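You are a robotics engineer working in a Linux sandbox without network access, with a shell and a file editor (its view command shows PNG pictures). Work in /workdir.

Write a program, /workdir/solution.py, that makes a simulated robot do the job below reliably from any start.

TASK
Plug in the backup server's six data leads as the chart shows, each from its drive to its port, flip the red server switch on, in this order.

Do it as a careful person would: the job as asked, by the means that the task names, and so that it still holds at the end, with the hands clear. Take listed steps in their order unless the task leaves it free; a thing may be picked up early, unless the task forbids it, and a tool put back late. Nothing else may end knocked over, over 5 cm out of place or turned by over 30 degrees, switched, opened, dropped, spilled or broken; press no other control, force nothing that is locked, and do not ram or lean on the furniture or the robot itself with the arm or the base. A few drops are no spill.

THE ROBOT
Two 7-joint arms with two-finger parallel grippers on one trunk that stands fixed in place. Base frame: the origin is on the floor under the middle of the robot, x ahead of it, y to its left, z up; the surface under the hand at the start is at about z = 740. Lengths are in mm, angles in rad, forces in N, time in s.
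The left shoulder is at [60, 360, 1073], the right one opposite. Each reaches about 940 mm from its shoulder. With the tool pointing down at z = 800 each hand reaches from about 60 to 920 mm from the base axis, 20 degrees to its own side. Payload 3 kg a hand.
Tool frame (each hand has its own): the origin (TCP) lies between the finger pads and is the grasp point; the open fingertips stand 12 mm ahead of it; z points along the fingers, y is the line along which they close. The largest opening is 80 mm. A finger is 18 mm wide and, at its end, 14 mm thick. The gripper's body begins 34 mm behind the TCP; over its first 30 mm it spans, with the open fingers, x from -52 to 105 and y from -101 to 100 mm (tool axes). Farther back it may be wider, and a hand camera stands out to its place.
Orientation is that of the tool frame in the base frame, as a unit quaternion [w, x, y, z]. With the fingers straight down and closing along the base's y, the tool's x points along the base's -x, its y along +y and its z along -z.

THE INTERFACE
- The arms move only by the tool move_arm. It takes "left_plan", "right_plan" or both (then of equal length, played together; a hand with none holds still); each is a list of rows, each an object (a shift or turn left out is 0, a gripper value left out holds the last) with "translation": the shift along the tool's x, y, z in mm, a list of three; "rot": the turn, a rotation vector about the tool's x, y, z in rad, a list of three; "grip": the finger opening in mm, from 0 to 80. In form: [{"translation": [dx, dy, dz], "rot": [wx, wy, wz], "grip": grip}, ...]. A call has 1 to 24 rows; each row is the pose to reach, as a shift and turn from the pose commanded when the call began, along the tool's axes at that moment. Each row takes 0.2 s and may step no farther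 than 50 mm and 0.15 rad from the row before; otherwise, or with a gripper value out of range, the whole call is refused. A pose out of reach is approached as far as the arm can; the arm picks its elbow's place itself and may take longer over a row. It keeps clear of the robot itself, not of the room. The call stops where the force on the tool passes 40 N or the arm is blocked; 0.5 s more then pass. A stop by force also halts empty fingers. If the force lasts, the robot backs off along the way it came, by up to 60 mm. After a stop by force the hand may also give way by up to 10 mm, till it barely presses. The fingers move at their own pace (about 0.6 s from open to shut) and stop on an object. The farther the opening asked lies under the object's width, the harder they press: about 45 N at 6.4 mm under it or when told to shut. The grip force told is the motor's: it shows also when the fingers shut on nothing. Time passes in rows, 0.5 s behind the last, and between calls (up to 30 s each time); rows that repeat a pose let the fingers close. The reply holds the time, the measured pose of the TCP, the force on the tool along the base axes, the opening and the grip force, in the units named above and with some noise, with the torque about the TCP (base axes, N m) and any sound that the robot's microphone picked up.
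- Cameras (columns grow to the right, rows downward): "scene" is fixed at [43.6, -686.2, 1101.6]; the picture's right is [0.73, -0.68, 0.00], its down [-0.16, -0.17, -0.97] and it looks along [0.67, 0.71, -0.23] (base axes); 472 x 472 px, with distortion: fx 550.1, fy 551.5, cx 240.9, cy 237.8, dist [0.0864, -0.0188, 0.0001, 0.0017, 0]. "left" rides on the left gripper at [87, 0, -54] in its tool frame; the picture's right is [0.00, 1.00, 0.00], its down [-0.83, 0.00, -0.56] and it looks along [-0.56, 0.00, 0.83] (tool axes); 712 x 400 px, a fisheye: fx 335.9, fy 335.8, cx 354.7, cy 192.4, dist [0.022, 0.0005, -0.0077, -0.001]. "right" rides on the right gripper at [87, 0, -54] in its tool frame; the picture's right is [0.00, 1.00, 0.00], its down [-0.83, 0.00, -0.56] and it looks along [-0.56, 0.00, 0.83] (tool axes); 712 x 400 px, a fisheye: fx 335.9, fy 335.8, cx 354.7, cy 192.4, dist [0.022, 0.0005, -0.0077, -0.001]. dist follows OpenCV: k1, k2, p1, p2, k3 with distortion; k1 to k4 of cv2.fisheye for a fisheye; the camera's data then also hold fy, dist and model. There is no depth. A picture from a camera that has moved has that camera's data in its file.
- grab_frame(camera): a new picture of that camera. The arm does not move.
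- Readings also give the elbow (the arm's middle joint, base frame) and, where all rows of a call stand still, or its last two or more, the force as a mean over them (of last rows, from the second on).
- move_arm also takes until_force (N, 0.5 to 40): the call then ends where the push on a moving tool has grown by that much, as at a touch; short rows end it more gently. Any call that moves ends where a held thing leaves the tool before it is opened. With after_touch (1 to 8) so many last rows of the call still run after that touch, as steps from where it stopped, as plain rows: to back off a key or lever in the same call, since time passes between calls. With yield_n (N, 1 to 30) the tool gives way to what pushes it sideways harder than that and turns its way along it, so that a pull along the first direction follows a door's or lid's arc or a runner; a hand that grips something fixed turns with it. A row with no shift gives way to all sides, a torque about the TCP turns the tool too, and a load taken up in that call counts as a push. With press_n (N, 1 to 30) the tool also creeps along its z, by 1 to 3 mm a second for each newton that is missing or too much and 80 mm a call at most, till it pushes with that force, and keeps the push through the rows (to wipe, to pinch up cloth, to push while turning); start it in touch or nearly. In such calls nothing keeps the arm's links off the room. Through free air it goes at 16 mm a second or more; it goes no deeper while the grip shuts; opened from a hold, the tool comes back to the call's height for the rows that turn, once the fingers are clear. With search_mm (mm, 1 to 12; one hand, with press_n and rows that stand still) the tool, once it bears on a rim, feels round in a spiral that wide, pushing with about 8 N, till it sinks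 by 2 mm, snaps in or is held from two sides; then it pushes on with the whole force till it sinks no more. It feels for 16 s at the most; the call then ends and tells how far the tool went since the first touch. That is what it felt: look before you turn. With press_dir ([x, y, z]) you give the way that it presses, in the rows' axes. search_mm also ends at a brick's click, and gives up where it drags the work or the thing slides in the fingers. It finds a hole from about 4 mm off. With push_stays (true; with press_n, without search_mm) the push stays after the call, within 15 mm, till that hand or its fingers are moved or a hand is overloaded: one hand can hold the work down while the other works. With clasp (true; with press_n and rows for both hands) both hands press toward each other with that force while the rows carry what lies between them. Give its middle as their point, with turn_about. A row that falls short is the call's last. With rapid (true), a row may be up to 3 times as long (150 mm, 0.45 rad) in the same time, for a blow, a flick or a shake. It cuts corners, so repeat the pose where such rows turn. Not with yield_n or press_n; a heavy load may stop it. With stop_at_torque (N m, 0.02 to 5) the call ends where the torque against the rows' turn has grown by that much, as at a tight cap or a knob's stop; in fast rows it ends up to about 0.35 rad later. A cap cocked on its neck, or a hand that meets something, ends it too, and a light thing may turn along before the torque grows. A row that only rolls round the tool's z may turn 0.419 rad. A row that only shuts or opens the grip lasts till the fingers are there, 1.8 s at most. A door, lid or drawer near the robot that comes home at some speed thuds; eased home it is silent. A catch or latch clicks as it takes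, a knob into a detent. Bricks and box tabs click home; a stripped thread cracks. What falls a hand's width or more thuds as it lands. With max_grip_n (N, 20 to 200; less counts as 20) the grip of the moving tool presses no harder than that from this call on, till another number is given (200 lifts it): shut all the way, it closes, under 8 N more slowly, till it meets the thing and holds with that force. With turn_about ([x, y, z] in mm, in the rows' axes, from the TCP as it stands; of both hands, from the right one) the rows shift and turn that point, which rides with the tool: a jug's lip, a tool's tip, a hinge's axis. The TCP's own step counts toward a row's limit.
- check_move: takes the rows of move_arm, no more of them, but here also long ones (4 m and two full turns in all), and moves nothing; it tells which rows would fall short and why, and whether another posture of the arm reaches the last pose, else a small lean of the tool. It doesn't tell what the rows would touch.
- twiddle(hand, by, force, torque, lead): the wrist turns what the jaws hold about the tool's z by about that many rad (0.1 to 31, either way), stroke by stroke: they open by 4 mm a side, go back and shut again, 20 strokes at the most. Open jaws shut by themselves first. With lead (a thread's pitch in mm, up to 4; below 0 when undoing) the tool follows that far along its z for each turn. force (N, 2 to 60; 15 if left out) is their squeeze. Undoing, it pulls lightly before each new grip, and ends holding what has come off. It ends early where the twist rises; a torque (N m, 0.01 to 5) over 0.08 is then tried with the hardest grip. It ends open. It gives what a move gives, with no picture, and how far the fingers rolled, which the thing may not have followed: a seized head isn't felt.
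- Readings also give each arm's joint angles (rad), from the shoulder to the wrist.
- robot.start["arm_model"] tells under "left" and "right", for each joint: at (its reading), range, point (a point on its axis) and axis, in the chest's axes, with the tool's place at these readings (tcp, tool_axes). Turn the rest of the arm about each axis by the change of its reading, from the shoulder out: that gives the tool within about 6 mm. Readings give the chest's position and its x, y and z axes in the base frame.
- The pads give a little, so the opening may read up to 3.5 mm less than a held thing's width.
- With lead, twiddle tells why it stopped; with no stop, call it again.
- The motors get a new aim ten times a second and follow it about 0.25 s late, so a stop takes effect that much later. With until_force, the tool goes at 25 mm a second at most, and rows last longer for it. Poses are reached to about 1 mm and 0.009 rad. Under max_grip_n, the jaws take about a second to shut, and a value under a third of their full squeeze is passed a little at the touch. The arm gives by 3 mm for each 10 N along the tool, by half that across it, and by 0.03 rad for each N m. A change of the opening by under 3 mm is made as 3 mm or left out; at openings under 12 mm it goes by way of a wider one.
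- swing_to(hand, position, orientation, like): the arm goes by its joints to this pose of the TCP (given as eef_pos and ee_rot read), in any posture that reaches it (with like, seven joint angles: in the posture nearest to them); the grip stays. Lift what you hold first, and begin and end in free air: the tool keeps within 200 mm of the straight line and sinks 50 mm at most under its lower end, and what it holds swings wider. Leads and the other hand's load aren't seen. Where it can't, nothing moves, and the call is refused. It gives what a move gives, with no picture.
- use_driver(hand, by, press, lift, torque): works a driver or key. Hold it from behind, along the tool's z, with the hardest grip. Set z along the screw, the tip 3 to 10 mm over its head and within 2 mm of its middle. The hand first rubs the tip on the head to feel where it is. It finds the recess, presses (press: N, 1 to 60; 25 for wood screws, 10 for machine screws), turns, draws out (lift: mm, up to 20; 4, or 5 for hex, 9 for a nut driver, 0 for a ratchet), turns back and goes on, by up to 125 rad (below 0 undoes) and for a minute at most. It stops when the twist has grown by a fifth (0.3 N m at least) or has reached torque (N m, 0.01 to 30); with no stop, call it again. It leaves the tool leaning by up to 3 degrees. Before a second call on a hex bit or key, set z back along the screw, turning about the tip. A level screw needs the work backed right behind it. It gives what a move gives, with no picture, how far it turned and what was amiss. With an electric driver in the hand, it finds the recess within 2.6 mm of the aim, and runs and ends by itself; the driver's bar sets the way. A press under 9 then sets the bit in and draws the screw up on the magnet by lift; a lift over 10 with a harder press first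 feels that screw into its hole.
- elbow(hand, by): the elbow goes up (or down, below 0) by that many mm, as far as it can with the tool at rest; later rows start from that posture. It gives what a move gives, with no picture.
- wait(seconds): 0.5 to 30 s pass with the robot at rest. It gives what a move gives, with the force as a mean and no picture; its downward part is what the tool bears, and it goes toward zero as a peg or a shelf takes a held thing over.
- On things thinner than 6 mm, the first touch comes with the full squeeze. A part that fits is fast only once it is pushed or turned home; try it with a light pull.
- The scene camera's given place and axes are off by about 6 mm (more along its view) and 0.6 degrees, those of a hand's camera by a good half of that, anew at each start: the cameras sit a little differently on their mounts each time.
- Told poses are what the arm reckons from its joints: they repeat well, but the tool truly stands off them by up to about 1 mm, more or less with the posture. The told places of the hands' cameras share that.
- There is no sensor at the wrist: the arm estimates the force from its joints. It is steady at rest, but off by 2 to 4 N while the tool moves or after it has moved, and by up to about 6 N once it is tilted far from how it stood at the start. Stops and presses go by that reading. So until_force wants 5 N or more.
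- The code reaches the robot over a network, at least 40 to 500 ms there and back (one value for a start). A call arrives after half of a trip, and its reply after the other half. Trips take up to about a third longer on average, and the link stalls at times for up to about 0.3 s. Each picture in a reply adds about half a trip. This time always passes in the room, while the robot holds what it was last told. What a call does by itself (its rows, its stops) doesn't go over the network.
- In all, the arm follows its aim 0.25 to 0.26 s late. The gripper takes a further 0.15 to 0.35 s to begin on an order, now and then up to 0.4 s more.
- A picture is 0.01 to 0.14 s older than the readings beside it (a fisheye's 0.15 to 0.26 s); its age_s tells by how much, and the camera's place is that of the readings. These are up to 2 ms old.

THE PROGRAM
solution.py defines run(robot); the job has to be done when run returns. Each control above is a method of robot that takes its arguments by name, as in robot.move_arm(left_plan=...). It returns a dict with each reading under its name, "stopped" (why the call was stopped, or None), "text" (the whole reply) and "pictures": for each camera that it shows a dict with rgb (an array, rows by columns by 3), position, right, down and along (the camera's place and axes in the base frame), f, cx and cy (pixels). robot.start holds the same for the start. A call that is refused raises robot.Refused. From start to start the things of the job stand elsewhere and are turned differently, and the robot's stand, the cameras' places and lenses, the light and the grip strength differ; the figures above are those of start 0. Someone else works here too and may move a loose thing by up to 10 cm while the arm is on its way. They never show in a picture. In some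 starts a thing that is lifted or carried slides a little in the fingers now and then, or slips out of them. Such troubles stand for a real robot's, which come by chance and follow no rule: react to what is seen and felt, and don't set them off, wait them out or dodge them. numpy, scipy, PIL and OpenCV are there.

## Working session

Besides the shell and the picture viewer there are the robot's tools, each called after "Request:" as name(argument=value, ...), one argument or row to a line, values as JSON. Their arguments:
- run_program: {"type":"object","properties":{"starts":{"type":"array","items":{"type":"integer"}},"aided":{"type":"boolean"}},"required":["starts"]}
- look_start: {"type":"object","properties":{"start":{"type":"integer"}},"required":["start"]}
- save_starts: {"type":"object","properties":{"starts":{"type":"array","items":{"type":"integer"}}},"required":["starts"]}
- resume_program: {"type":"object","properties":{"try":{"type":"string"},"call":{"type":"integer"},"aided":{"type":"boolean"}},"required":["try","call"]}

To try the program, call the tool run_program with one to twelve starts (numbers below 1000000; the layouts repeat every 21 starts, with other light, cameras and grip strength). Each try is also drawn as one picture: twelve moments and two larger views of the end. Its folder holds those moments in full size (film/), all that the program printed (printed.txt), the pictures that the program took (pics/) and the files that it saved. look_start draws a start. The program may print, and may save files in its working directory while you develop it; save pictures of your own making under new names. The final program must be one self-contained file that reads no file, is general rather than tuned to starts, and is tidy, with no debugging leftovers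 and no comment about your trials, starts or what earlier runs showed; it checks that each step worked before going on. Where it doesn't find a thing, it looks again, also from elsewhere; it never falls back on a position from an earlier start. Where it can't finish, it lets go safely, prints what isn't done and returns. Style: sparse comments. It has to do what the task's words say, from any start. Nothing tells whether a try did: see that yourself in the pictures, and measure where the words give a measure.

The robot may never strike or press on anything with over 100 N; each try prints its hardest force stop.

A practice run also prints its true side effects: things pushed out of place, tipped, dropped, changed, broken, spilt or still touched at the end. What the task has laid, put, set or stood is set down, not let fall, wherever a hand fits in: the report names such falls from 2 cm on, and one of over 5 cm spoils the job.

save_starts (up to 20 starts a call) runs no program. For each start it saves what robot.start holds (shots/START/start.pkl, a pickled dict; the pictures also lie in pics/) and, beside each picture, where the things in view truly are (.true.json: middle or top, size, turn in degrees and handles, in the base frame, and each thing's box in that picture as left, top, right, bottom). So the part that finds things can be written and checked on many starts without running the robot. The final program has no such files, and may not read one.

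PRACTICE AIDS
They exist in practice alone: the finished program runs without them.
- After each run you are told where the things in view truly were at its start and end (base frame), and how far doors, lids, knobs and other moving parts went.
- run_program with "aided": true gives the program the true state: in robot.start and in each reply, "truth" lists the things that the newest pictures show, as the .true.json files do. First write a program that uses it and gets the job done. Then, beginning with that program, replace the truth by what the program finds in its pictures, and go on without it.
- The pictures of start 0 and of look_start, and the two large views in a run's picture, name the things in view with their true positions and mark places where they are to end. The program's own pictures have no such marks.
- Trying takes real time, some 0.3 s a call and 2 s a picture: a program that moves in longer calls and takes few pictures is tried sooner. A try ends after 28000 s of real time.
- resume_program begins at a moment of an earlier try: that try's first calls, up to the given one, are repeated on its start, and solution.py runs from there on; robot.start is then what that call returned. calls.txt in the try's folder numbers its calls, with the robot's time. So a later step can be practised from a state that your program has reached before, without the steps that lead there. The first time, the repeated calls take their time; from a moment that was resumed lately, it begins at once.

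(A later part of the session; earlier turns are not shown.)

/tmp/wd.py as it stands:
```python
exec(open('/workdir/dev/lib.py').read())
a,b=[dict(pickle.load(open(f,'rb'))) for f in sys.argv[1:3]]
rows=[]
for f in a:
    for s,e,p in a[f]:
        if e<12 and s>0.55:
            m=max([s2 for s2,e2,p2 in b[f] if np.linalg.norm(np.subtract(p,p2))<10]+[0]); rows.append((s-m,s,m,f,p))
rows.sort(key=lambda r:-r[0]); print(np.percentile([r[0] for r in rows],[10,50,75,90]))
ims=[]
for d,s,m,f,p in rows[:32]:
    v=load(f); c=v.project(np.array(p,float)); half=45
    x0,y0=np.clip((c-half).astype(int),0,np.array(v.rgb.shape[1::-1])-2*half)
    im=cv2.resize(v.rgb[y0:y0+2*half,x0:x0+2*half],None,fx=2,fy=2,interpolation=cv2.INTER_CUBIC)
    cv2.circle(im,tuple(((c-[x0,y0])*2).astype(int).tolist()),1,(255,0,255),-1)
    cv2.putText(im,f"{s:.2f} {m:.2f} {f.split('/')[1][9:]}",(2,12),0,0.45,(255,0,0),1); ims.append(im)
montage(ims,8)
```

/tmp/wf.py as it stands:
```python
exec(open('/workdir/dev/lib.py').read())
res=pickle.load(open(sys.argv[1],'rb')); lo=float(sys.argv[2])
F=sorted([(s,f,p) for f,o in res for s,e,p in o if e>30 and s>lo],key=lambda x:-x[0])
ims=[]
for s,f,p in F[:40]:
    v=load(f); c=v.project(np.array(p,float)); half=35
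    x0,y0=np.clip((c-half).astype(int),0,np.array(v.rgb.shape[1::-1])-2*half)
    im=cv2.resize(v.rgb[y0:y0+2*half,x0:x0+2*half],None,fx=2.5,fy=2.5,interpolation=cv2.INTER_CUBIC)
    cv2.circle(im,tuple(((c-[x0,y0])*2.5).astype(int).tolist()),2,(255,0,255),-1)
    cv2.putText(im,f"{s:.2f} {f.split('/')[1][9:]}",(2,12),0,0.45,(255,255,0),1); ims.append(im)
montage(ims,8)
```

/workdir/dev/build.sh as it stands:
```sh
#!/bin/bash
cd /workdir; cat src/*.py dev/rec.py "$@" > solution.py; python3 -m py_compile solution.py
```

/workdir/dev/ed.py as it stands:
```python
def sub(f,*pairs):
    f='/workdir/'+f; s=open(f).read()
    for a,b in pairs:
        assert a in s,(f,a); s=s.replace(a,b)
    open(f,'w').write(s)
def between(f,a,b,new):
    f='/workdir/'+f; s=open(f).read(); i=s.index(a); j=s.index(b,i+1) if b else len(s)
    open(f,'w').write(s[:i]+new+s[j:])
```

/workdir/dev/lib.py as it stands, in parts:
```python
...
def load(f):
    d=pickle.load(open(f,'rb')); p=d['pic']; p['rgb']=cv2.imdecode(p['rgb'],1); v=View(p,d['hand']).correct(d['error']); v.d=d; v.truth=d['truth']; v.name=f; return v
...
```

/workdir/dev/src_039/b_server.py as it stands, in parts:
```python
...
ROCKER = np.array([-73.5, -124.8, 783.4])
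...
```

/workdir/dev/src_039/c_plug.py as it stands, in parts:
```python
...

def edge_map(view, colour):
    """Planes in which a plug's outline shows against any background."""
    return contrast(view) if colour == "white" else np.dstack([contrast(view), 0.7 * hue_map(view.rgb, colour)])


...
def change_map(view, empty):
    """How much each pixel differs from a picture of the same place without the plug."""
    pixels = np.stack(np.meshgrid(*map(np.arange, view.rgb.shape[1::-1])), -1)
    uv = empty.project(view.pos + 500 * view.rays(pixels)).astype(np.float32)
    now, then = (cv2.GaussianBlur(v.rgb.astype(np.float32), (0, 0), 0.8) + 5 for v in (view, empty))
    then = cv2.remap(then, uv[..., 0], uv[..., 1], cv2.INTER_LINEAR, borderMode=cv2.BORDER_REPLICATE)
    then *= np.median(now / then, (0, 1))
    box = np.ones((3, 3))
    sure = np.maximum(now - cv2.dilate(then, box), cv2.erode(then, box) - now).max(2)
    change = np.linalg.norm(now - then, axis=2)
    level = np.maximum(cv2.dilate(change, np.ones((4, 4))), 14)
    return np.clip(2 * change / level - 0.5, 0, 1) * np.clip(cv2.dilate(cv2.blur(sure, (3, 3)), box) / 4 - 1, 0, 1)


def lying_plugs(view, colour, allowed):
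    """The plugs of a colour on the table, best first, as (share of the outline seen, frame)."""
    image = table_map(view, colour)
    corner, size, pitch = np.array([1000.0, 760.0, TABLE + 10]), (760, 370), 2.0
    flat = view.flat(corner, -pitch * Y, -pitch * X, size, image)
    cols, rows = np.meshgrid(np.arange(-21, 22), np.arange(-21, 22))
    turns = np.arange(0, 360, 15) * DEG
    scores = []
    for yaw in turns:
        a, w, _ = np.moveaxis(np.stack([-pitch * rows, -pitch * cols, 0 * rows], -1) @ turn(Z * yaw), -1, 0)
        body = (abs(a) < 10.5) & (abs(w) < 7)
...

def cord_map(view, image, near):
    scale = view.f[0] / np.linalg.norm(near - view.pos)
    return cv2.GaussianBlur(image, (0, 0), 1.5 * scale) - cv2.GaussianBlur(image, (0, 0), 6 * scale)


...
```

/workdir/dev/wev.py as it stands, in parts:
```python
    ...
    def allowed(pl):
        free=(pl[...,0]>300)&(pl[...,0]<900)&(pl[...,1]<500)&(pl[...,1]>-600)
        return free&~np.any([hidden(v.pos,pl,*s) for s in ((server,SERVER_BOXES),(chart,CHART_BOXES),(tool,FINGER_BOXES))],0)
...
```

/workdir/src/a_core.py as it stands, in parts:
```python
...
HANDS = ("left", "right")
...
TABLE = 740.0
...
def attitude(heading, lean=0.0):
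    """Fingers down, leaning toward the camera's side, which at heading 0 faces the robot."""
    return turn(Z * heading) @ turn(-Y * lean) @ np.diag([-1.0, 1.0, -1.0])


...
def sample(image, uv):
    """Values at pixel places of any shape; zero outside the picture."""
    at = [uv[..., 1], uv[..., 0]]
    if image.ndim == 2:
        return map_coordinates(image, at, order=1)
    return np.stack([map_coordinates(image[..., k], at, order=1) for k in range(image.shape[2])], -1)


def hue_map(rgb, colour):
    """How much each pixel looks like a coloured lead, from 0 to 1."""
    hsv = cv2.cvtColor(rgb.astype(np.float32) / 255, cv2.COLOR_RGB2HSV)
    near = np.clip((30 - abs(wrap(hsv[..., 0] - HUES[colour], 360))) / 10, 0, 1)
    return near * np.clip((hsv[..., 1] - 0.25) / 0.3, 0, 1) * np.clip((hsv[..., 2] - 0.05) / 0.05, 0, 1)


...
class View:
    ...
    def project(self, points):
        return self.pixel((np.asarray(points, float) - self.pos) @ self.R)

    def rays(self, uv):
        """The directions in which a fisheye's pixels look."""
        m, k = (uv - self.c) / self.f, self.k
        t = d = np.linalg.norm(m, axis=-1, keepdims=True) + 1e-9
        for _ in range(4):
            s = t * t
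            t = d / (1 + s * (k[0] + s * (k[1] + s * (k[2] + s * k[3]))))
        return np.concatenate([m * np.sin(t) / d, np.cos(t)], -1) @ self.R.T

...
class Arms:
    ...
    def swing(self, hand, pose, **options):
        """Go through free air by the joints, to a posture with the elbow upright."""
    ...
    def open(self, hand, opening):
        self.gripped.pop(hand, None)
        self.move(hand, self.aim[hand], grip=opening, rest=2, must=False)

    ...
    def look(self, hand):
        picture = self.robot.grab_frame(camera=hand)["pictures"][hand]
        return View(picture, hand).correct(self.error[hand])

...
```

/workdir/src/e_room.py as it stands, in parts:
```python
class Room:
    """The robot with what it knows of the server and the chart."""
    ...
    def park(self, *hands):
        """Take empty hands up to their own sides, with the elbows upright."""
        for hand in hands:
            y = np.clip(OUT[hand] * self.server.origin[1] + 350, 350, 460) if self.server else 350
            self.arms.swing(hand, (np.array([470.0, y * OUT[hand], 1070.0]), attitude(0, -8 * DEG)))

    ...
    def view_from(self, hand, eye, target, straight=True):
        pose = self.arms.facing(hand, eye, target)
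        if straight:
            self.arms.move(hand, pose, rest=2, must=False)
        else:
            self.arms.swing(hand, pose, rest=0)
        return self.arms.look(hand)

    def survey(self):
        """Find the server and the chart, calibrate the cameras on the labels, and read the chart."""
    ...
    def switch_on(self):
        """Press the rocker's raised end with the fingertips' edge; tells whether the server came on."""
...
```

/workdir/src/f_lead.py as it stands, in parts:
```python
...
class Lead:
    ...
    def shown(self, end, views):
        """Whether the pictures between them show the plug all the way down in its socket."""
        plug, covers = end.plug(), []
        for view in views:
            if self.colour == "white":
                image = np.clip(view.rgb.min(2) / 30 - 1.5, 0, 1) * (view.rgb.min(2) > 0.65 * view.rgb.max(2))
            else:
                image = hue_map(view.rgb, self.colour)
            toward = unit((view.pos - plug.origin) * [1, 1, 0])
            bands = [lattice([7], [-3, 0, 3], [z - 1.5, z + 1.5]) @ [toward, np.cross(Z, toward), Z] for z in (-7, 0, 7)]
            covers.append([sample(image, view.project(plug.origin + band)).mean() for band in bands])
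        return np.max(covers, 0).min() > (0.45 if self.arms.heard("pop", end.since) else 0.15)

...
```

View /workdir/v/a.png

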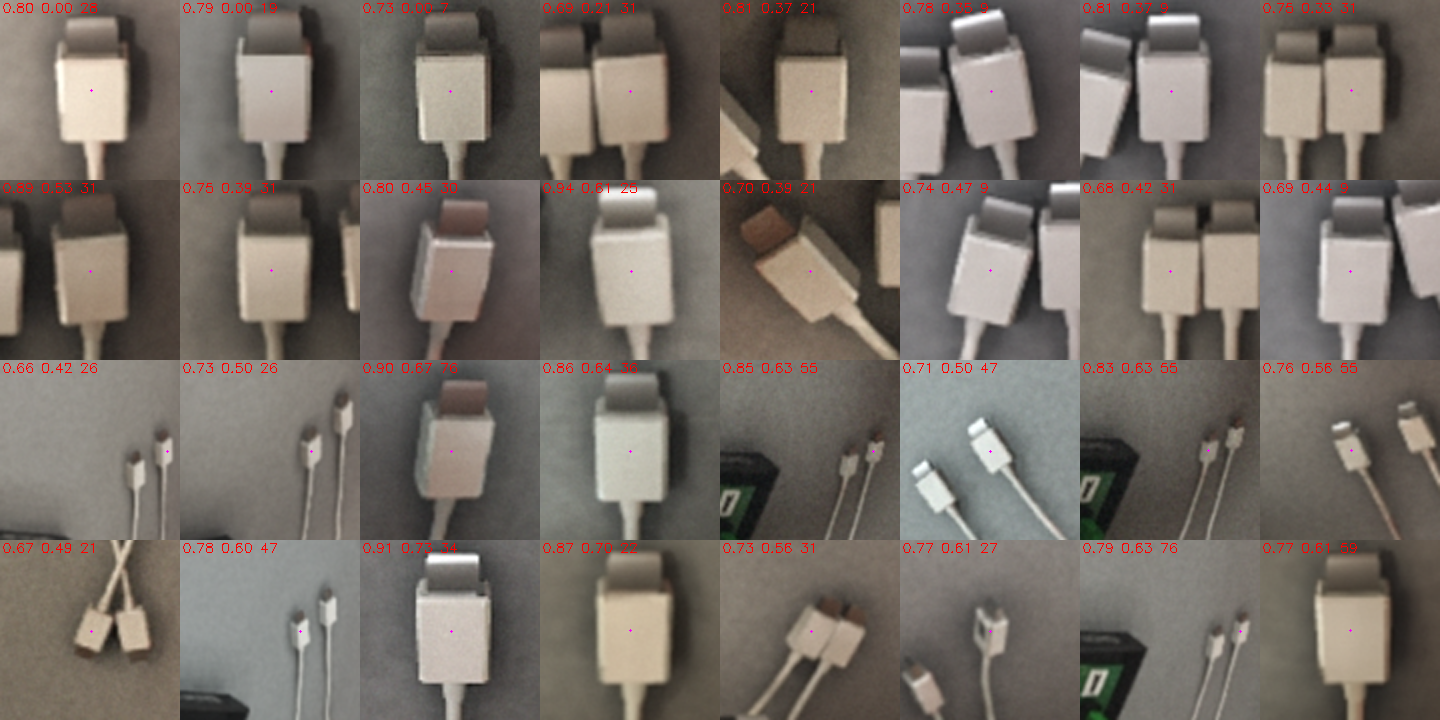

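```bash
cd /workdir; cat > /tmp/o1.py <<'E'
from scipy.ndimage import percentile_filter
PC=int(os.environ.get('PC',75)); WIN=int(os.environ.get('WIN',21)); K=float(os.environ.get('K',0.94)); S=float(os.environ.get('S',1400))
def table_map(view, colour):
    rgb = cv2.GaussianBlur(view.rgb, (0, 0), 0.7)
    pale, shrink = rgb.min(2), (view.pos[2] - TABLE) / S
    small = cv2.resize(pale, None, fx=shrink, fy=shrink, interpolation=cv2.INTER_AREA)
    ground = cv2.resize(np.maximum(percentile_filter(small, 50, WIN), K * percentile_filter(small, PC, WIN)), pale.shape[::-1])
    rise = np.log((pale + 8.0) / (ground + 8.0)).astype(np.float32)
    top = np.maximum(cv2.dilate(rise, np.ones((5, 5))), 0.2)
    return np.clip(2 * rise / top - 0.4, 0, 1) * (pale > 0.7 * rgb.max(2))
E
PC=80 K=0.94 python3 dev/wev.py v/w1.pk /tmp/o1.py; PC=88 K=0.92 python3 dev/wev.py v/w2.pk /tmp/o1.py;  PC=88 K=0.95 WIN=15 python3 dev/wev.py v/w3.pk /tmp/o1.py
```

```text
156 pics
true  [18 18 36 36 61 44 11]
false [85 63 97 33 13  1  0]
156 pics
true  [22 22 44 33 63 40  5]
false [73 66 82 32 10  2  0]
156 pics
true  [32 30 37 43 57 29  1]
false [77 62 72 27 10  2  0]
```

```bash
cd /workdir; python3 /tmp/wf.py v/w1.pk 0.61; cp v/a.png v/b.png; python3 /tmp/wd.py v/w0.pk v/w1.pk
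```

```text
[-0.    0.02  0.06  0.17]
```

View /workdir/v/b.png

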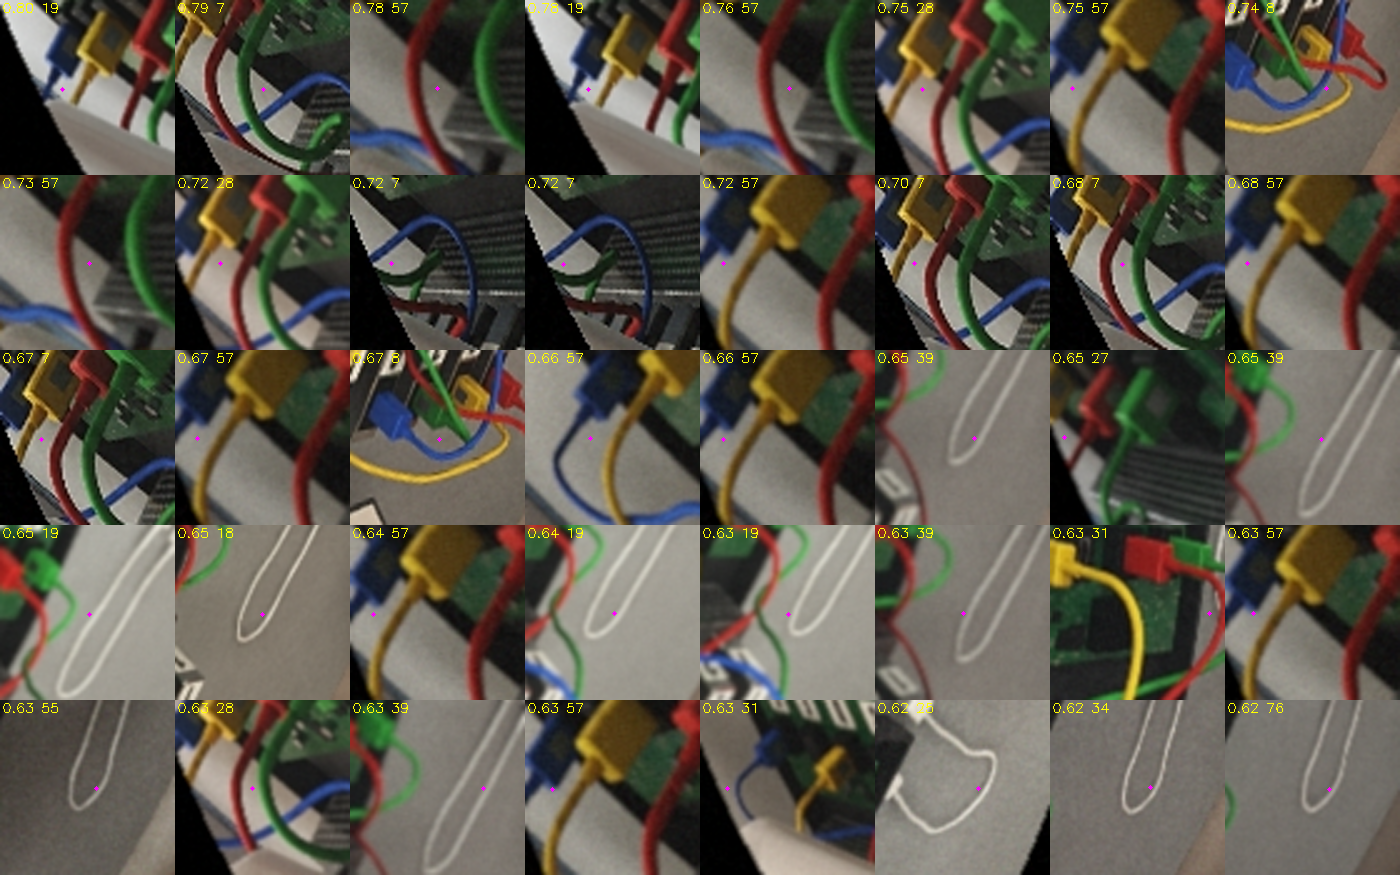

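View /workdir/v/a.png

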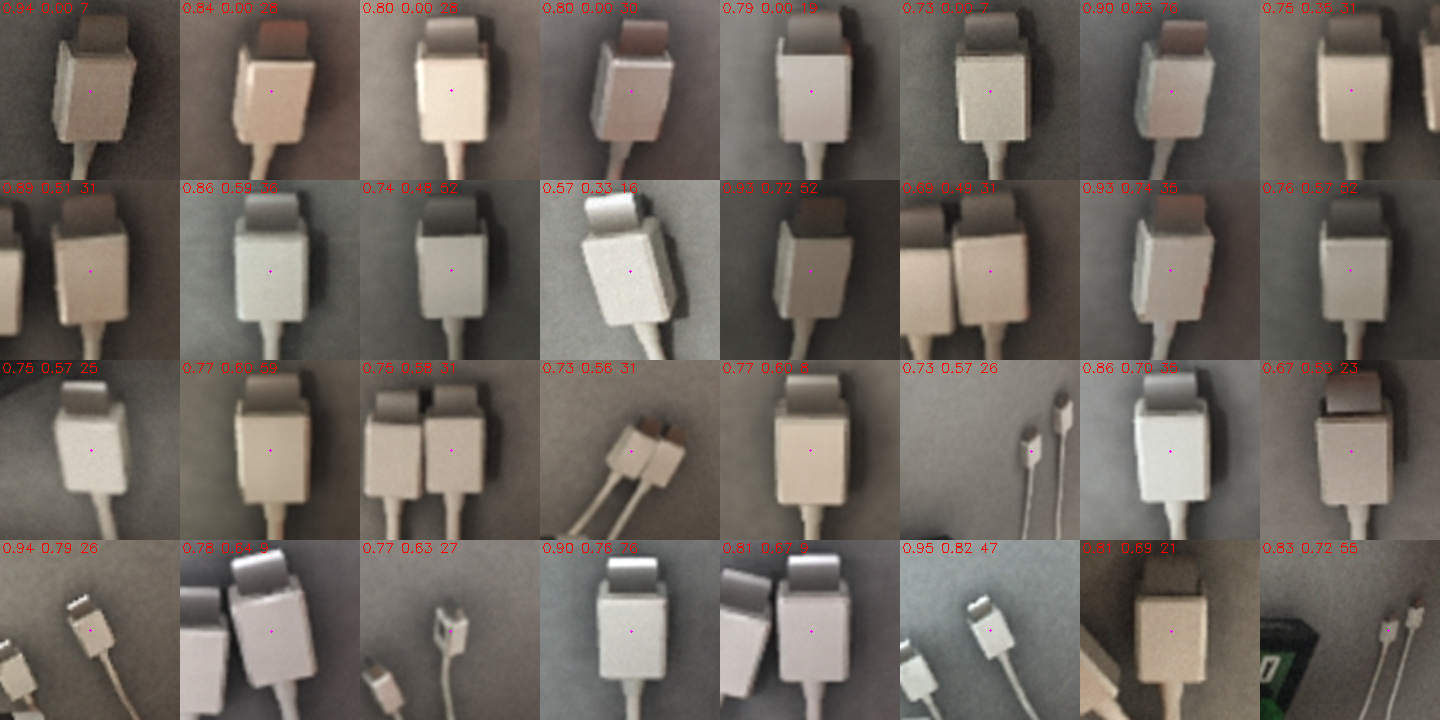

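```bash
cd /workdir; cat > /tmp/wg.py <<'E'
exec(open('/workdir/dev/lib.py').read())
a=dict(pickle.load(open('v/w0.pk','rb')))
import collections; D=collections.defaultdict(list)
for f in a:
    for s,e,p in a[f]:
        if e<12 and s>0.5:
            v=load(f); rgb=cv2.GaussianBlur(v.rgb,(0,0),1.0).astype(float); c=sample(rgb,v.project(np.array([p],float)+5*Z))[0]
            med=np.median(rgb.reshape(-1,3),0); n=c/med
            D[f.split('/')[1]+f.split('/')[2][3]].append((c.min()/c.max(),n.min()/n.max(),med.min()/med.max()))
for k,v in sorted(D.items(),key=lambda kv:np.min(kv[1],0)[0])[:14]: print(k,np.min(v,0),np.median(v,0))
E
python3 /tmp/wg.py
cat > /tmp/o2.py <<'E'
G=float(os.environ.get('G',0.6))
def table_map(view, colour, allowed):
    rgb = cv2.GaussianBlur(view.rgb, (0, 0), 0.7)
    pale, pixels = rgb.min(2), np.stack(np.meshgrid(*map(np.arange, view.rgb.shape[1::-1])), -1)
    rays = view.rays(pixels[::4, ::4])
    free = allowed(view.pos + rays * (TABLE - view.pos[2]) / np.minimum(rays[..., 2:], -0.01))
    grey = (pale > G * rgb.max(2)) & (pale > 12) & free[pixels[..., 1] // 4, pixels[..., 0] // 4]
    ground = cv2.medianBlur(np.where(grey, pale, 255 * (pixels.sum(-1) % 2)).astype(np.uint8), 81)
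    rise = np.log((pale + 8.0) / (ground + 8.0)).astype(np.float32)
    top = np.maximum(cv2.dilate(rise, np.ones((5, 5))), 0.2)
    return np.clip(2 * rise / top - 0.4, 0, 1) * (pale > 0.7 * rgb.max(2))
import inspect
src=open('/workdir/src/c_plug.py').read(); i=src.index('def lying_plugs'); j=src.index('def cord_map')
exec(src[i:j].replace('table_map(view, colour)','table_map(view, colour, allowed)'))
E
python3 dev/wev.py v/w1.pk /tmp/o2.py
```

```text
040_start21l [0.72 0.91 0.73] [0.77 0.93 0.75]
039_start28l [0.73 0.85 0.76] [0.86 0.89 0.78]
043_start24r [0.74 0.84 0.88] [0.77 0.88 0.88]
037_start7l [0.74 0.85 0.83] [0.87 0.97 0.86]
043_start24l [0.75 0.82 0.67] [0.79 0.91 0.71]
039_start31l [0.75 0.91 0.77] [0.82 0.95 0.82]
040_start52l [0.77 0.85 0.85] [0.89 0.96 0.9 ]
040_start55l [0.78 0.87 0.74] [0.83 0.95 0.78]
039_start22l [0.78 0.97 0.79] [0.81 0.97 0.8 ]
039_start30l [0.79 0.84 0.85] [0.93 0.91 0.9 ]
043_start56l [0.8  0.86 0.72] [0.84 0.9  0.75]
037_start18l [0.8  0.92 0.77] [0.82 0.95 0.79]
040_start59l [0.81 0.93 0.78] [0.83 0.95 0.79]
040_start26l [0.81 0.89 0.79] [0.88 0.93 0.82]
156 pics
true  [14 17 26 40 54 67 15]
false [ 95  87 106  26   7   1   0]/tmp/wg.py:9: RuntimeWarning: invalid value encountered in scalar divide
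  D[f.split('/')[1]+f.split('/')[2][3]].append((c.min()/c.max(),n.min()/n.max(),med.min()/med.max()))
```

```bash
cd /workdir; cat > /tmp/e.py <<'E'
exec(open('dev/ed.py').read())
between('src/c_plug.py','def table_map','def edge_map','''def table_map(view, colour, allowed):
    """How much each pixel looks like a lead of this colour lying on the table."""
    if colour != "white":
        return hue_map(view.rgb, colour)
    rgb, pixels = cv2.GaussianBlur(view.rgb, (0, 0), 0.7), view.pixels()
    pale, rays = rgb.min(2), view.rays(pixels[::4, ::4])
    free = allowed(view.pos + rays * (TABLE - view.pos[2]) / np.minimum(rays[..., 2:], -0.01))
    grey = pale > np.maximum(0.6 * rgb.max(2), 12)

    # What cannot be table is made black and white by turns, which leaves the median alone.
    table = np.where(grey & free[pixels[..., 1] // 4, pixels[..., 0] // 4], pale, 255 * (pixels.sum(-1) % 2))
    rise = np.log((pale + 8.0) / (cv2.medianBlur(table.astype(np.uint8), 81) + 8.0)).astype(np.float32)
    top = np.maximum(cv2.dilate(rise, np.ones((5, 5))), 0.2)
    return np.clip(2 * rise / top - 0.4, 0, 1) * grey


''')
sub('src/c_plug.py',('image = table_map(view, colour)','image = table_map(view, colour, allowed)'),
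('''    pixels = np.stack(np.meshgrid(*map(np.arange, view.rgb.shape[1::-1])), -1)
    uv = empty.project(view.pos + 500 * view.rays(pixels))''','''    uv = empty.project(view.pos + 500 * view.rays(view.pixels()))'''))
sub('src/a_core.py',('''    def rays(self, uv):''','''    def pixels(self):
        return np.stack(np.meshgrid(*map(np.arange, self.rgb.shape[1::-1])), -1)

    def rays(self, uv):'''))
sub('src/f_lead.py',('view.rgb.min(2) > 0.65 * view.rgb.max(2)','view.rgb.min(2) > 0.6 * view.rgb.max(2)'))
E
cat dev/ed.py; python3 /tmp/e.py; grep -n -A18 "^def table_map" src/c_plug.py; python3 dev/wev.py v/w1.pk;  python3 /tmp/wf.py v/w1.pk 0.58; cp v/a.png v/b.png; python3 /tmp/wd.py v/w0.pk v/w1.pk
```

```text
def sub(f,*pairs):
    f='/workdir/'+f; s=open(f).read()
    for a,b in pairs:
        assert a in s,(f,a); s=s.replace(a,b)
    open(f,'w').write(s)
def between(f,a,b,new):
    f='/workdir/'+f; s=open(f).read(); i=s.index(a); j=s.index(b,i+1) if b else len(s)
    open(f,'w').write(s[:i]+new+s[j:])
82:def table_map(view, colour, allowed):
83-    """How much each pixel looks like a lead of this colour lying on the table."""
84-    if colour != "white":
85-        return hue_map(view.rgb, colour)
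86-    rgb, pixels = cv2.GaussianBlur(view.rgb, (0, 0), 0.7), view.pixels()
87-    pale, rays = rgb.min(2), view.rays(pixels[::4, ::4])
88-    free = allowed(view.pos + rays * (TABLE - view.pos[2]) / np.minimum(rays[..., 2:], -0.01))
89-    grey = pale > np.maximum(0.6 * rgb.max(2), 12)
90-
91-    # What cannot be table is made black and white by turns, which leaves the median alone.
92-    table = np.where(grey & free[pixels[..., 1] // 4, pixels[..., 0] // 4], pale, 255 * (pixels.sum(-1) % 2))
93-    rise = np.log((pale + 8.0) / (cv2.medianBlur(table.astype(np.uint8), 81) + 8.0)).astype(np.float32)
94-    top = np.maximum(cv2.dilate(rise, np.ones((5, 5))), 0.2)
95-    return np.clip(2 * rise / top - 0.4, 0, 1) * grey
96-
97-
98-def edge_map(view, colour):
99-    """Planes in which a plug's outline shows against any background."""
100-    return contrast(view) if colour == "white" else np.dstack([contrast(view), 0.7 * hue_map(view.rgb, colour)])
156 pics
true  [14 16 26 39 54 66 18]
false [ 95  89 104  26   7   1   0]
[-0.01  0.    0.    0.01]
```

View /workdir/v/b.png

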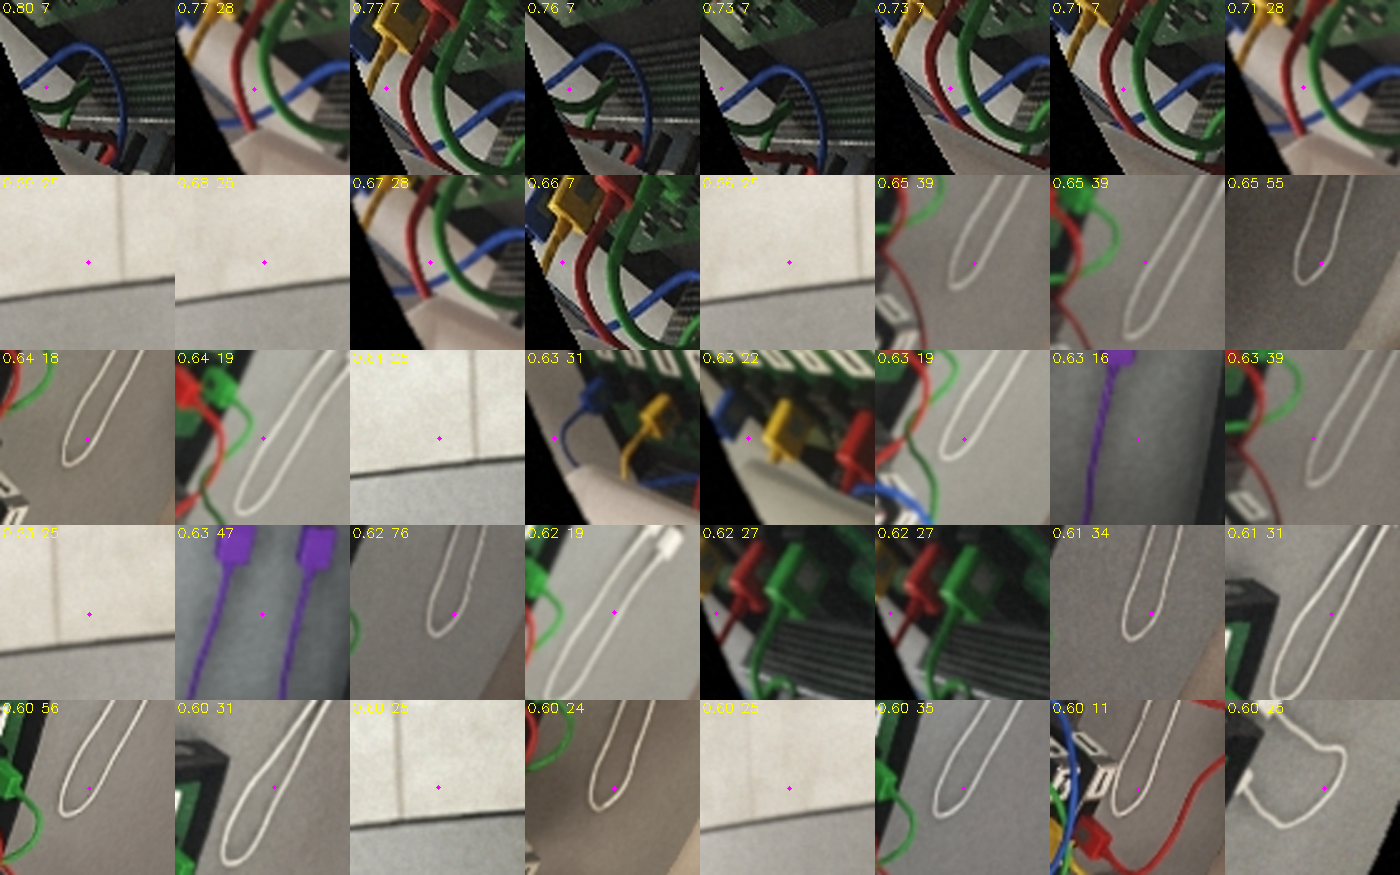

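```bash
cd /workdir; cat > dev/sw.py <<'E'
def run(robot):
    room=Room(robot); room.survey(); print(room.switch_on())
    room.arms.look('right'); print([(t['name'],t.get('now')) for t in TRUTH[0]])
    print([t for t in TRUTH[0] if 'switch' in t['name']])
E
cat > dev/full.py <<'E'
_run=run
def run(robot):
    try: _run(robot)
    except Exception: print(_tb.format_exc()[-900:])
E
dev/build.sh dev/sw.py
```

```text
(no output)
```

Request:
run_program(
  starts=[8,14],
  aided=true,
)

```text
start 8: the program ran to its end; ended at 59 s after 36 calls; force stops 1, the hardest at 40 N; side effects: none; picture: runs/044_start8/film.png
truly, at the start (base frame, mm): red data lead middle [505.0, 300.0, 743.0]; red plug middle [395.0, 299.0, 746.0], turned -77.0 degrees; red plug middle [406.0, 252.0, 746.0], turned -77.0 degrees; yellow data lead middle [762.0, -204.0, 743.0]; yellow plug middle [654.0, -233.0, 746.0], turned -66.0 degrees; yellow plug middle [679.0, -270.0, 746.0], turned -62.0 degrees; green data lead middle [586.0, 487.0, 743.0]; green plug middle [484.0, 525.0, 746.0], turned -98.0 degrees; green plug middle [477.0, 478.0, 746.0], turned -98.0 degrees; blue data lead middle [609.0, -421.0, 743.0]; blue plug middle [526.0, -350.0, 746.0], turned -118.0 degrees; blue plug middle [504.0, -393.0, 746.0], turned -118.0 degrees; white data lead middle [586.0, 384.0, 743.0]; white plug middle [481.0, 414.0, 746.0], turned -93.0 degrees; white plug middle [478.0, 366.0, 746.0], turned -93.0 degrees; purple data lead middle [644.0, -159.0, 743.0]
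truly, at the end (base frame, mm): red data lead middle [505.0, 300.0, 743.0]; red plug middle [395.0, 299.0, 746.0], turned -77.0 degrees; red plug middle [406.0, 252.0, 746.0], turned -77.0 degrees; yellow data lead middle [762.0, -204.0, 743.0]; yellow plug middle [654.0, -233.0, 746.0], turned -66.0 degrees; yellow plug middle [679.0, -270.0, 746.0], turned -62.0 degrees; green data lead middle [586.0, 487.0, 743.0]; green plug middle [477.0, 478.0, 746.0], turned -98.0 degrees; blue data lead middle [609.0, -421.0, 743.0]; blue plug middle [526.0, -350.0, 746.0], turned -118.0 degrees; blue plug middle [504.0, -393.0, 746.0], turned -118.0 degrees; white data lead middle [586.0, 384.0, 743.0]; white plug middle [481.0, 414.0, 746.0], turned -93.0 degrees; white plug middle [478.0, 366.0, 746.0], turned -93.0 degrees; purple data lead middle [644.0, -159.0, 743.0]; purple plug middle [533.0, -145.0, 746.0], turned -85.0 degrees
True
[('red data lead', None), ('red plug', None), ('red plug', None), ('yellow data lead', None), ('yellow plug', None), ('yellow plug', None), ('green data lead', None), ('green plug', None), ('blue data lead', None), ('blue plug', None), ('blue plug', None), ('white data lead', None), ('white plug', None), ('white plug', None), ('purple data lead', None), ('purple plug', None)]
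[]

start 14: the program ran to its end; ended at 55 s after 34 calls; force stops 0; side effects: none; picture: runs/044_start14/film.png
truly, at the start (base frame, mm): red data lead middle [567.0, 102.0, 743.0]; red plug middle [459.0, 86.0, 746.0], turned -69.0 degrees; red plug middle [476.0, 41.0, 746.0], turned -69.0 degrees; yellow data lead middle [650.0, -378.0, 743.0]; yellow plug middle [542.0, -396.0, 746.0], turned -68.0 degrees; yellow plug middle [561.0, -441.0, 746.0], turned -68.0 degrees; green data lead middle [630.0, 280.0, 743.0]; green plug middle [541.0, 344.0, 746.0], turned -113.0 degrees; green plug middle [522.0, 300.0, 746.0], turned -113.0 degrees; blue data lead middle [552.0, -488.0, 743.0]; blue plug middle [443.0, -474.0, 746.0], turned -85.0 degrees; blue plug middle [448.0, -522.0, 746.0], turned -85.0 degrees; white data lead middle [665.0, 185.0, 743.0]; white plug middle [568.0, 235.0, 746.0], turned -105.0 degrees; white plug middle [556.0, 189.0, 746.0], turned -105.0 degrees; purple data lead middle [567.0, -260.0, 743.0]
truly, at the end (base frame, mm): red data lead middle [567.0, 102.0, 743.0]; red plug middle [459.0, 86.0, 746.0], turned -69.0 degrees; red plug middle [476.0, 41.0, 746.0], turned -69.0 degrees; yellow data lead middle [650.0, -378.0, 743.0]; yellow plug middle [542.0, -396.0, 746.0], turned -68.0 degrees; yellow plug middle [561.0, -441.0, 746.0], turned -68.0 degrees; green data lead middle [630.0, 280.0, 743.0]; green plug middle [541.0, 344.0, 746.0], turned -113.0 degrees; green plug middle [522.0, 300.0, 746.0], turned -113.0 degrees; blue data lead middle [552.0, -488.0, 743.0]; blue plug middle [443.0, -474.0, 746.0], turned -85.0 degrees; blue plug middle [448.0, -522.0, 746.0], turned -85.0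 degrees; white data lead middle [665.0, 185.0, 743.0]; white plug middle [568.0, 235.0, 746.0], turned -105.0 degrees; white plug middle [556.0, 189.0, 746.0], turned -105.0 degrees; purple data lead middle [567.0, -260.0, 743.0]
True
[('red data lead', None), ('red plug', None), ('red plug', None), ('yellow data lead', None), ('yellow plug', None), ('yellow plug', None), ('green data lead', None), ('green plug', None), ('green plug', None), ('blue data lead', None), ('blue plug', None), ('blue plug', None), ('white data lead', None), ('white plug', None), ('white plug', None), ('purple data lead', None)]
[]
```

```bash
cd /workdir; grep switch_on runs/044_start8/log.txt | cut -c1-260; cat > dev/sw.py <<'E'
def run(robot):
    room=Room(robot); room.survey(); a=room.arms
    def peek():
        room.view_from('right',np.array([330.,-480,1100]),np.array([700.,-900,900]),straight=False)
        a.swing('right',(np.array([200.,-530,1000]),attitude(0)))
        r=robot.grab_frame(camera='scene'); cv2.imwrite('sc.png',r['pictures']['scene']['rgb'][...,::-1])
        room.view_from('right',np.array([330.,-480,1100]),np.array([700.,-900,1100]),straight=False)
        room.view_from('left',room.server(ROCKER+[-20,20,160]),room.server(ROCKER+[-5,-20,0]),straight=False)
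        print([t['name'] for t in TRUTH[0]]); print([t for t in TRUTH[0] if 'switch' in t['name']])
        room.park(*HANDS)
    peek(); print(room.switch_on()); peek()
E
dev/build.sh dev/sw.py
```

```text
  47.8 switch_on move r p[ 409 -141  928] hd2 ln9 w0.0 F[1 2 2] el[  62 -327 1398] q[ 0.2 -0.2  0.4  2.8  0.   0.4  0.6] 
  50.6 switch_on move r p[426 -64 802] hd3 ln15 w0.0 F[1 1 2] el[ 238 -296 1339] q[ 0.2  0.4  0.4  2.5 -1.2  0.3  1.7] 
  52.5 switch_on move r p[426 -65 797] hd3 ln15 w9.5 F[2 0 3] el[ 242 -294 1336] q[ 0.2  0.4  0.4  2.5 -1.3  0.3  1.7] heard: click | stops so far: 1, the hardest at 40 N | stopped in row 6 (right hand): the force on the tool passed its limit at 40 N (the read
  54.7 switch_on move r p[428 -64 858] hd3 ln15 w0.0 F[2 1 0] el[ 188 -308 1369] q[ 0.1  0.2  0.5  2.6 -0.9  0.3  1.4] stops so far: 1, the hardest at 40 N
  58.0 switch_on swin r p[ 470 -350 1070] hd-0 ln8 w0.0 F[ 3  0 -1] el[  35 -360 1399] q[ 0.  -0.3  0.   2.4  0.   1.2  0. ] stops so far: 1, the hardest at 40 N
```

Request:
run_program(
  starts=[8],
  aided=true,
)

```text
start 8: the program ran to its end; ended at 101 s after 61 calls; force stops 0; side effects: none; picture: runs/045_start8/film.png
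truly, at the start (base frame, mm): red data lead middle [505.0, 300.0, 743.0]; red plug middle [395.0, 299.0, 746.0], turned -77.0 degrees; red plug middle [406.0, 252.0, 746.0], turned -77.0 degrees; yellow data lead middle [762.0, -204.0, 743.0]; yellow plug middle [654.0, -233.0, 746.0], turned -66.0 degrees; yellow plug middle [679.0, -270.0, 746.0], turned -62.0 degrees; green data lead middle [586.0, 487.0, 743.0]; green plug middle [484.0, 525.0, 746.0], turned -98.0 degrees; green plug middle [477.0, 478.0, 746.0], turned -98.0 degrees; blue data lead middle [609.0, -421.0, 743.0]; blue plug middle [526.0, -350.0, 746.0], turned -118.0 degrees; blue plug middle [504.0, -393.0, 746.0], turned -118.0 degrees; white data lead middle [586.0, 384.0, 743.0]; white plug middle [481.0, 414.0, 746.0], turned -93.0 degrees; white plug middle [478.0, 366.0, 746.0], turned -93.0 degrees; purple data lead middle [644.0, -159.0, 743.0]
truly, at the end (base frame, mm): red data lead middle [505.0, 300.0, 743.0]; red plug middle [395.0, 299.0, 746.0], turned -77.0 degrees; red plug middle [406.0, 252.0, 746.0], turned -77.0 degrees; yellow data lead middle [762.0, -204.0, 743.0]; yellow plug middle [654.0, -233.0, 746.0], turned -66.0 degrees; yellow plug middle [679.0, -270.0, 746.0], turned -62.0 degrees; green data lead middle [586.0, 487.0, 743.0]; green plug middle [477.0, 478.0, 746.0], turned -98.0 degrees; blue data lead middle [609.0, -421.0, 743.0]; blue plug middle [526.0, -350.0, 746.0], turned -118.0 degrees; blue plug middle [504.0, -393.0, 746.0], turned -118.0 degrees; white data lead middle [586.0, 384.0, 743.0]; white plug middle [481.0, 414.0, 746.0], turned -93.0 degrees; white plug middle [478.0, 366.0, 746.0], turned -93.0 degrees; purple data lead middle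 [644.0, -159.0, 743.0]; purple plug middle [533.0, -145.0, 746.0], turned -85.0 degrees
['red data lead', 'red plug', 'red plug', 'yellow data lead', 'yellow plug', 'yellow plug', 'green data lead', 'green plug', 'green plug', 'blue data lead', 'blue plug', 'blue plug', 'white data lead', 'white plug', 'white plug', 'purple data lead']
[]
True
['red data lead', 'red plug', 'red plug', 'yellow data lead', 'yellow plug', 'yellow plug', 'green data lead', 'green plug', 'green plug', 'blue data lead', 'blue plug', 'blue plug', 'white data lead', 'white plug', 'white plug', 'purple data lead']
[]
```

```bash
cd /workdir; python3 - <<'E'
import glob,pickle
n=0
for f in sorted(glob.glob('runs/*/*switch_on.pk')):
    d=pickle.load(open(f,'rb'))
    t=[t for t in d.get('truth') or [] if 'switch' in t['name']]
    if t: print(f,t)
    n+=1
print(n)
for r in sorted(glob.glob('runs/043*')):
    out=[]
    for f in sorted(glob.glob(r+'/[0-9]*.pk')):
        d=pickle.load(open(f,'rb')); t=[t for t in d.get('truth') or [] if 'switch' in t['name']]
        if t: out.append((f.split('/')[-1],t[0]))
    print(r,len(out),out[-1:] )
E
grep -h "switch_on" runs/0{37,39,40,43}*/log.txt | grep -E "click|stopped" | sed -E 's/el\[[^]]*\] q\[[^]]*\]//' | cut -c1-200
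```

```text
43
runs/043_start24 11 [('170r_pinspect.pk', {'name': 'red server switch', 'centre': [534.0, -204.0, 779.0], 'handles': [[533.0, -203.0, 783.0]], 'moves': 'turns', 'axis': [0.04, 1.0, 0.0], 'pivot': [535.0, -204.0, 776.0], 'now': -0.0, 'shut_open': [0.0, 26.0]})]
runs/043_start25 0 []
runs/043_start27 0 []
runs/043_start42 1 [('012r_survey.pk', {'name': 'red server switch', 'centre': [558.0, -90.0, 779.0], 'handles': [[557.0, -90.0, 783.0]], 'moves': 'turns', 'axis': [0.01, 1.0, 0.0], 'pivot': [559.0, -90.0, 776.0], 'now': -0.0, 'shut_open': [0.0, 26.0]})]
runs/043_start47 48 [('175r_pinspect.pk', {'name': 'red server switch', 'centre': [539.0, -188.0, 779.0], 'handles': [[538.0, -188.0, 783.0]], 'moves': 'turns', 'axis': [0.03, 1.0, 0.0], 'pivot': [540.0, -188.0, 776.0], 'now': -0.0, 'shut_open': [0.0, 26.0]})]
runs/043_start56 0 []
runs/043_start57 0 []
runs/043_start76 0 []
1092.7 pswitch_on move r p[ 433 -124  796] hd-3 ln15 w0.0 F[-1  1  4]  heard: click | stopped in row 7 (right hand): the force on the tool changed by as much as was asked; the commanded pose now lies 
1084.2 pswitch_on move r p[ 493 -206  796] hd3 ln15 w0.0 F[ 0 -2  2]  heard: click | stopped in row 7 (right hand): the force on the tool changed by as much as was asked; the commanded pose now lies o
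1125.1 pswitch_on move r p[ 554 -185  796] hd-5 ln15 w0.0 F[2 0 2]  heard: click | stops so far: 1, the hardest at 40 N | stopped in row 8 (right hand): the force on the tool changed by as much as was
1407.9 pswitch_on move r p[ 496 -192  796] hd-11 ln15 w0.0 F[-2 -2  1]  heard: click | stopped in row 7 (right hand): the force on the tool changed by as much as was asked; the commanded pose now lies
2055.8 pswitch_on move r p[ 560 -180  796] hd3 ln15 w9.9 F[2 0 0]  heard: click | stops so far: 1, the hardest at 40 N | stopped in row 6 (right hand): the force on the tool passed its limit at 40 N (
1215.6 pswitch_on move r p[427 -63 796] hd3 ln15 w0.0 F[1 1 2]  heard: click | stopped in row 7 (right hand): the force on the tool changed by as much as was asked; the commanded pose now lies on the 
1698.4 pswitch_on move r p[ 562 -183  796] hd-14 ln15 w0.0 F[-1  0  1]  heard: click | stops so far: 2, the hardest at 40 N | stopped in row 8 (right hand): the force on the tool changed by as much as
1208.5 pswitch_on move r p[ 569 -118  796] hd7 ln15 w0.0 F[ 2 -2 13]  heard: click
1146.2 pswitch_on move r p[ 554 -199  796] hd0 ln15 w0.0 F[ 3 -2 12]  heard: click | stops so far: 1, the hardest at 40 N
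1063.1 pswitch_on move r p[ 562 -180  796] hd2 ln15 w0.0 F[-2  0  2]  heard: click | stopped in row 8 (right hand): the force on the tool changed by as much as was asked; the commanded pose now lies o
1154.8 pswitch_on move r p[ 562 -183  796] hd-14 ln15 w10.0 F[2 0 1]  heard: click | stops so far: 3, the hardest at 40 N | stopped in row 7 (right hand): the force on the tool passed its limit at 40 
1405.2 pswitch_on move r p[ 564 -215  796] hd4 ln16 w0.0 F[ 3  1 14]  heard: click | stops so far: 1, the hardest at 40 N
1182.6 pswitch_on move r p[ 599 -192  796] hd-2 ln15 w0.0 F[-1  0  1]  heard: click | stopped in row 8 (right hand): the force on the tool changed by as much as was asked; the commanded pose now lies 
1318.6 pswitch_on move r p[ 515 -189  796] hd2 ln15 w9.9 F[0 1 0]  heard: click | stops so far: 1, the hardest at 40 N | stopped in row 7 (right hand): the force on the tool passed its limit at 40 N (
1741.7 pswitch_on move r p[570 -90 796] hd-1 ln15 w0.0 F[-1  0  0]  heard: click | stops so far: 2, the hardest at 40 N | stopped in row 7 (right hand): the force on the tool passed its limit at 40 N 
1186.6 pswitch_on move r p[ 552 -189  796] hd-2 ln15 w0.0 F[-1  0  1]  heard: click | stops so far: 1, the hardest at 40 N | stopped in row 8 (right hand): the force on the tool changed by as much as 
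1103.3 pswitch_on move r p[ 479 -176  796] hd-5 ln15 w0.0 F[-2 -1  3]  heard: click | stops so far: 1, the hardest at 40 N | stopped in row 7 (right hand): the force on the tool passed its limit at 40
1130.6 pswitch_on move r p[ 531 -240  796] hd-2 ln15 w0.0 F[ 2 -2  1]  heard: click | stopped in row 8 (right hand): the force on the tool changed by as much as was asked; the commanded pose now lies 
1408.5 pswitch_on move r p[ 564 -217  795] hd4 ln15 w0.0 F[-1 -1  0]  heard: click | stopped in row 8 (right hand): the force on the tool changed by as much as was asked; the commanded pose now lies o
1396.8 pswitch_on move r p[ 570 -189  796] hd6 ln15 w0.0 F[1 0 2]  heard: click | stopped in row 8 (right hand): the force on the tool changed by as much as was asked; the commanded pose now lies on t
1296.9 pswitch_on move r p[ 547 -204  796] hd-3 ln15 w0.0 F[-1  0  1]  heard: click | stops so far: 1, the hardest at 40 N | stopped in row 8 (right hand): the force on the tool changed by as much as 
1404.6 pswitch_on move r p[ 496 -204  796] hd-9 ln15 w0.0 F[-1  0  0]  heard: click | stopped in row 8 (right hand): the force on the tool changed by as much as was asked; the commanded pose now lies 
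1165.8 pswitch_on move r p[ 511 -243  796] hd6 ln15 w0.0 F[2 1 0]  heard: click | stopped in row 7 (right hand): the force on the tool changed by as much as was asked; the commanded pose now lies on t
1335.9 pswitch_on move r p[ 553 -189  796] hd-2 ln15 w0.0 F[ 0 -1  4]  heard: click | stops so far: 1, the hardest at 40 N | stopped in row 8 (right hand): the force on the tool changed by as much as 
1495.3 pswitch_on move r p[ 601 -270  796] hd11 ln15 w0.0 F[-1  1 13]  heard: click | stops so far: 1, the hardest at 46 N
1574.3 pswitch_on move r p[ 599 -192  796] hd-2 ln15 w0.0 F[ 0 -2  0]  heard: click | stopped in row 8 (right hand): the force on the tool changed by as much as was asked; the commanded pose now lies 
```

```bash
cd /workdir; cat > dev/sw.py <<'E'
def run(robot):
    room=Room(robot); room.survey(); a=room.arms
    def peek():
        room.view_from('left',room.server(ROCKER+[-30,110,130]),room.server(ROCKER+[-30,-90,0]),straight=False)
        print([t['name'] for t in TRUTH[0]]); print([t for t in TRUTH[0] if 'switch' in t['name']])
        room.park(*HANDS)
    peek(); print(room.switch_on()); peek()
E
dev/build.sh dev/sw.py
```

```text
(no output)
```

Request:
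run_program(
  starts=[14],
  aided=true,
)

```text
start 14: the program ran to its end; ended at 71 s after 43 calls; force stops 0; side effects: none; picture: runs/046_start14/film.png
truly, at the start (base frame, mm): red data lead middle [567.0, 102.0, 743.0]; red plug middle [459.0, 86.0, 746.0], turned -69.0 degrees; red plug middle [476.0, 41.0, 746.0], turned -69.0 degrees; yellow data lead middle [650.0, -378.0, 743.0]; yellow plug middle [542.0, -396.0, 746.0], turned -68.0 degrees; yellow plug middle [561.0, -441.0, 746.0], turned -68.0 degrees; green data lead middle [630.0, 280.0, 743.0]; green plug middle [541.0, 344.0, 746.0], turned -113.0 degrees; green plug middle [522.0, 300.0, 746.0], turned -113.0 degrees; blue data lead middle [552.0, -488.0, 743.0]; blue plug middle [443.0, -474.0, 746.0], turned -85.0 degrees; blue plug middle [448.0, -522.0, 746.0], turned -85.0 degrees; white data lead middle [665.0, 185.0, 743.0]; white plug middle [568.0, 235.0, 746.0], turned -105.0 degrees; white plug middle [556.0, 189.0, 746.0], turned -105.0 degrees; purple data lead middle [567.0, -260.0, 743.0]
truly, at the end (base frame, mm): red data lead middle [567.0, 102.0, 743.0]; red plug middle [459.0, 86.0, 746.0], turned -69.0 degrees; red plug middle [476.0, 41.0, 746.0], turned -69.0 degrees; yellow data lead middle [650.0, -378.0, 743.0]; yellow plug middle [542.0, -396.0, 746.0], turned -68.0 degrees; yellow plug middle [561.0, -441.0, 746.0], turned -68.0 degrees; green data lead middle [630.0, 280.0, 743.0]; green plug middle [541.0, 344.0, 746.0], turned -113.0 degrees; green plug middle [522.0, 300.0, 746.0], turned -113.0 degrees; blue data lead middle [552.0, -488.0, 743.0]; blue plug middle [443.0, -474.0, 746.0], turned -85.0 degrees; blue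 plug middle [448.0, -522.0, 746.0], turned -85.0 degrees; white data lead middle [665.0, 185.0, 743.0]; white plug middle [568.0, 235.0, 746.0], turned -105.0 degrees; white plug middle [556.0, 189.0, 746.0], turned -105.0 degrees; purple data lead middle [567.0, -260.0, 743.0]
['red data lead', 'red plug', 'red plug', 'yellow data lead', 'yellow plug', 'yellow plug', 'green data lead', 'green plug', 'green plug', 'blue data lead', 'blue plug', 'blue plug', 'white data lead', 'white plug', 'white plug', 'purple data lead']
[]
True
['red data lead', 'red plug', 'red plug', 'yellow data lead', 'yellow plug', 'yellow plug', 'green data lead', 'green plug', 'green plug', 'blue data lead', 'blue plug', 'blue plug', 'white data lead', 'white plug', 'white plug', 'purple data lead']
[]
```

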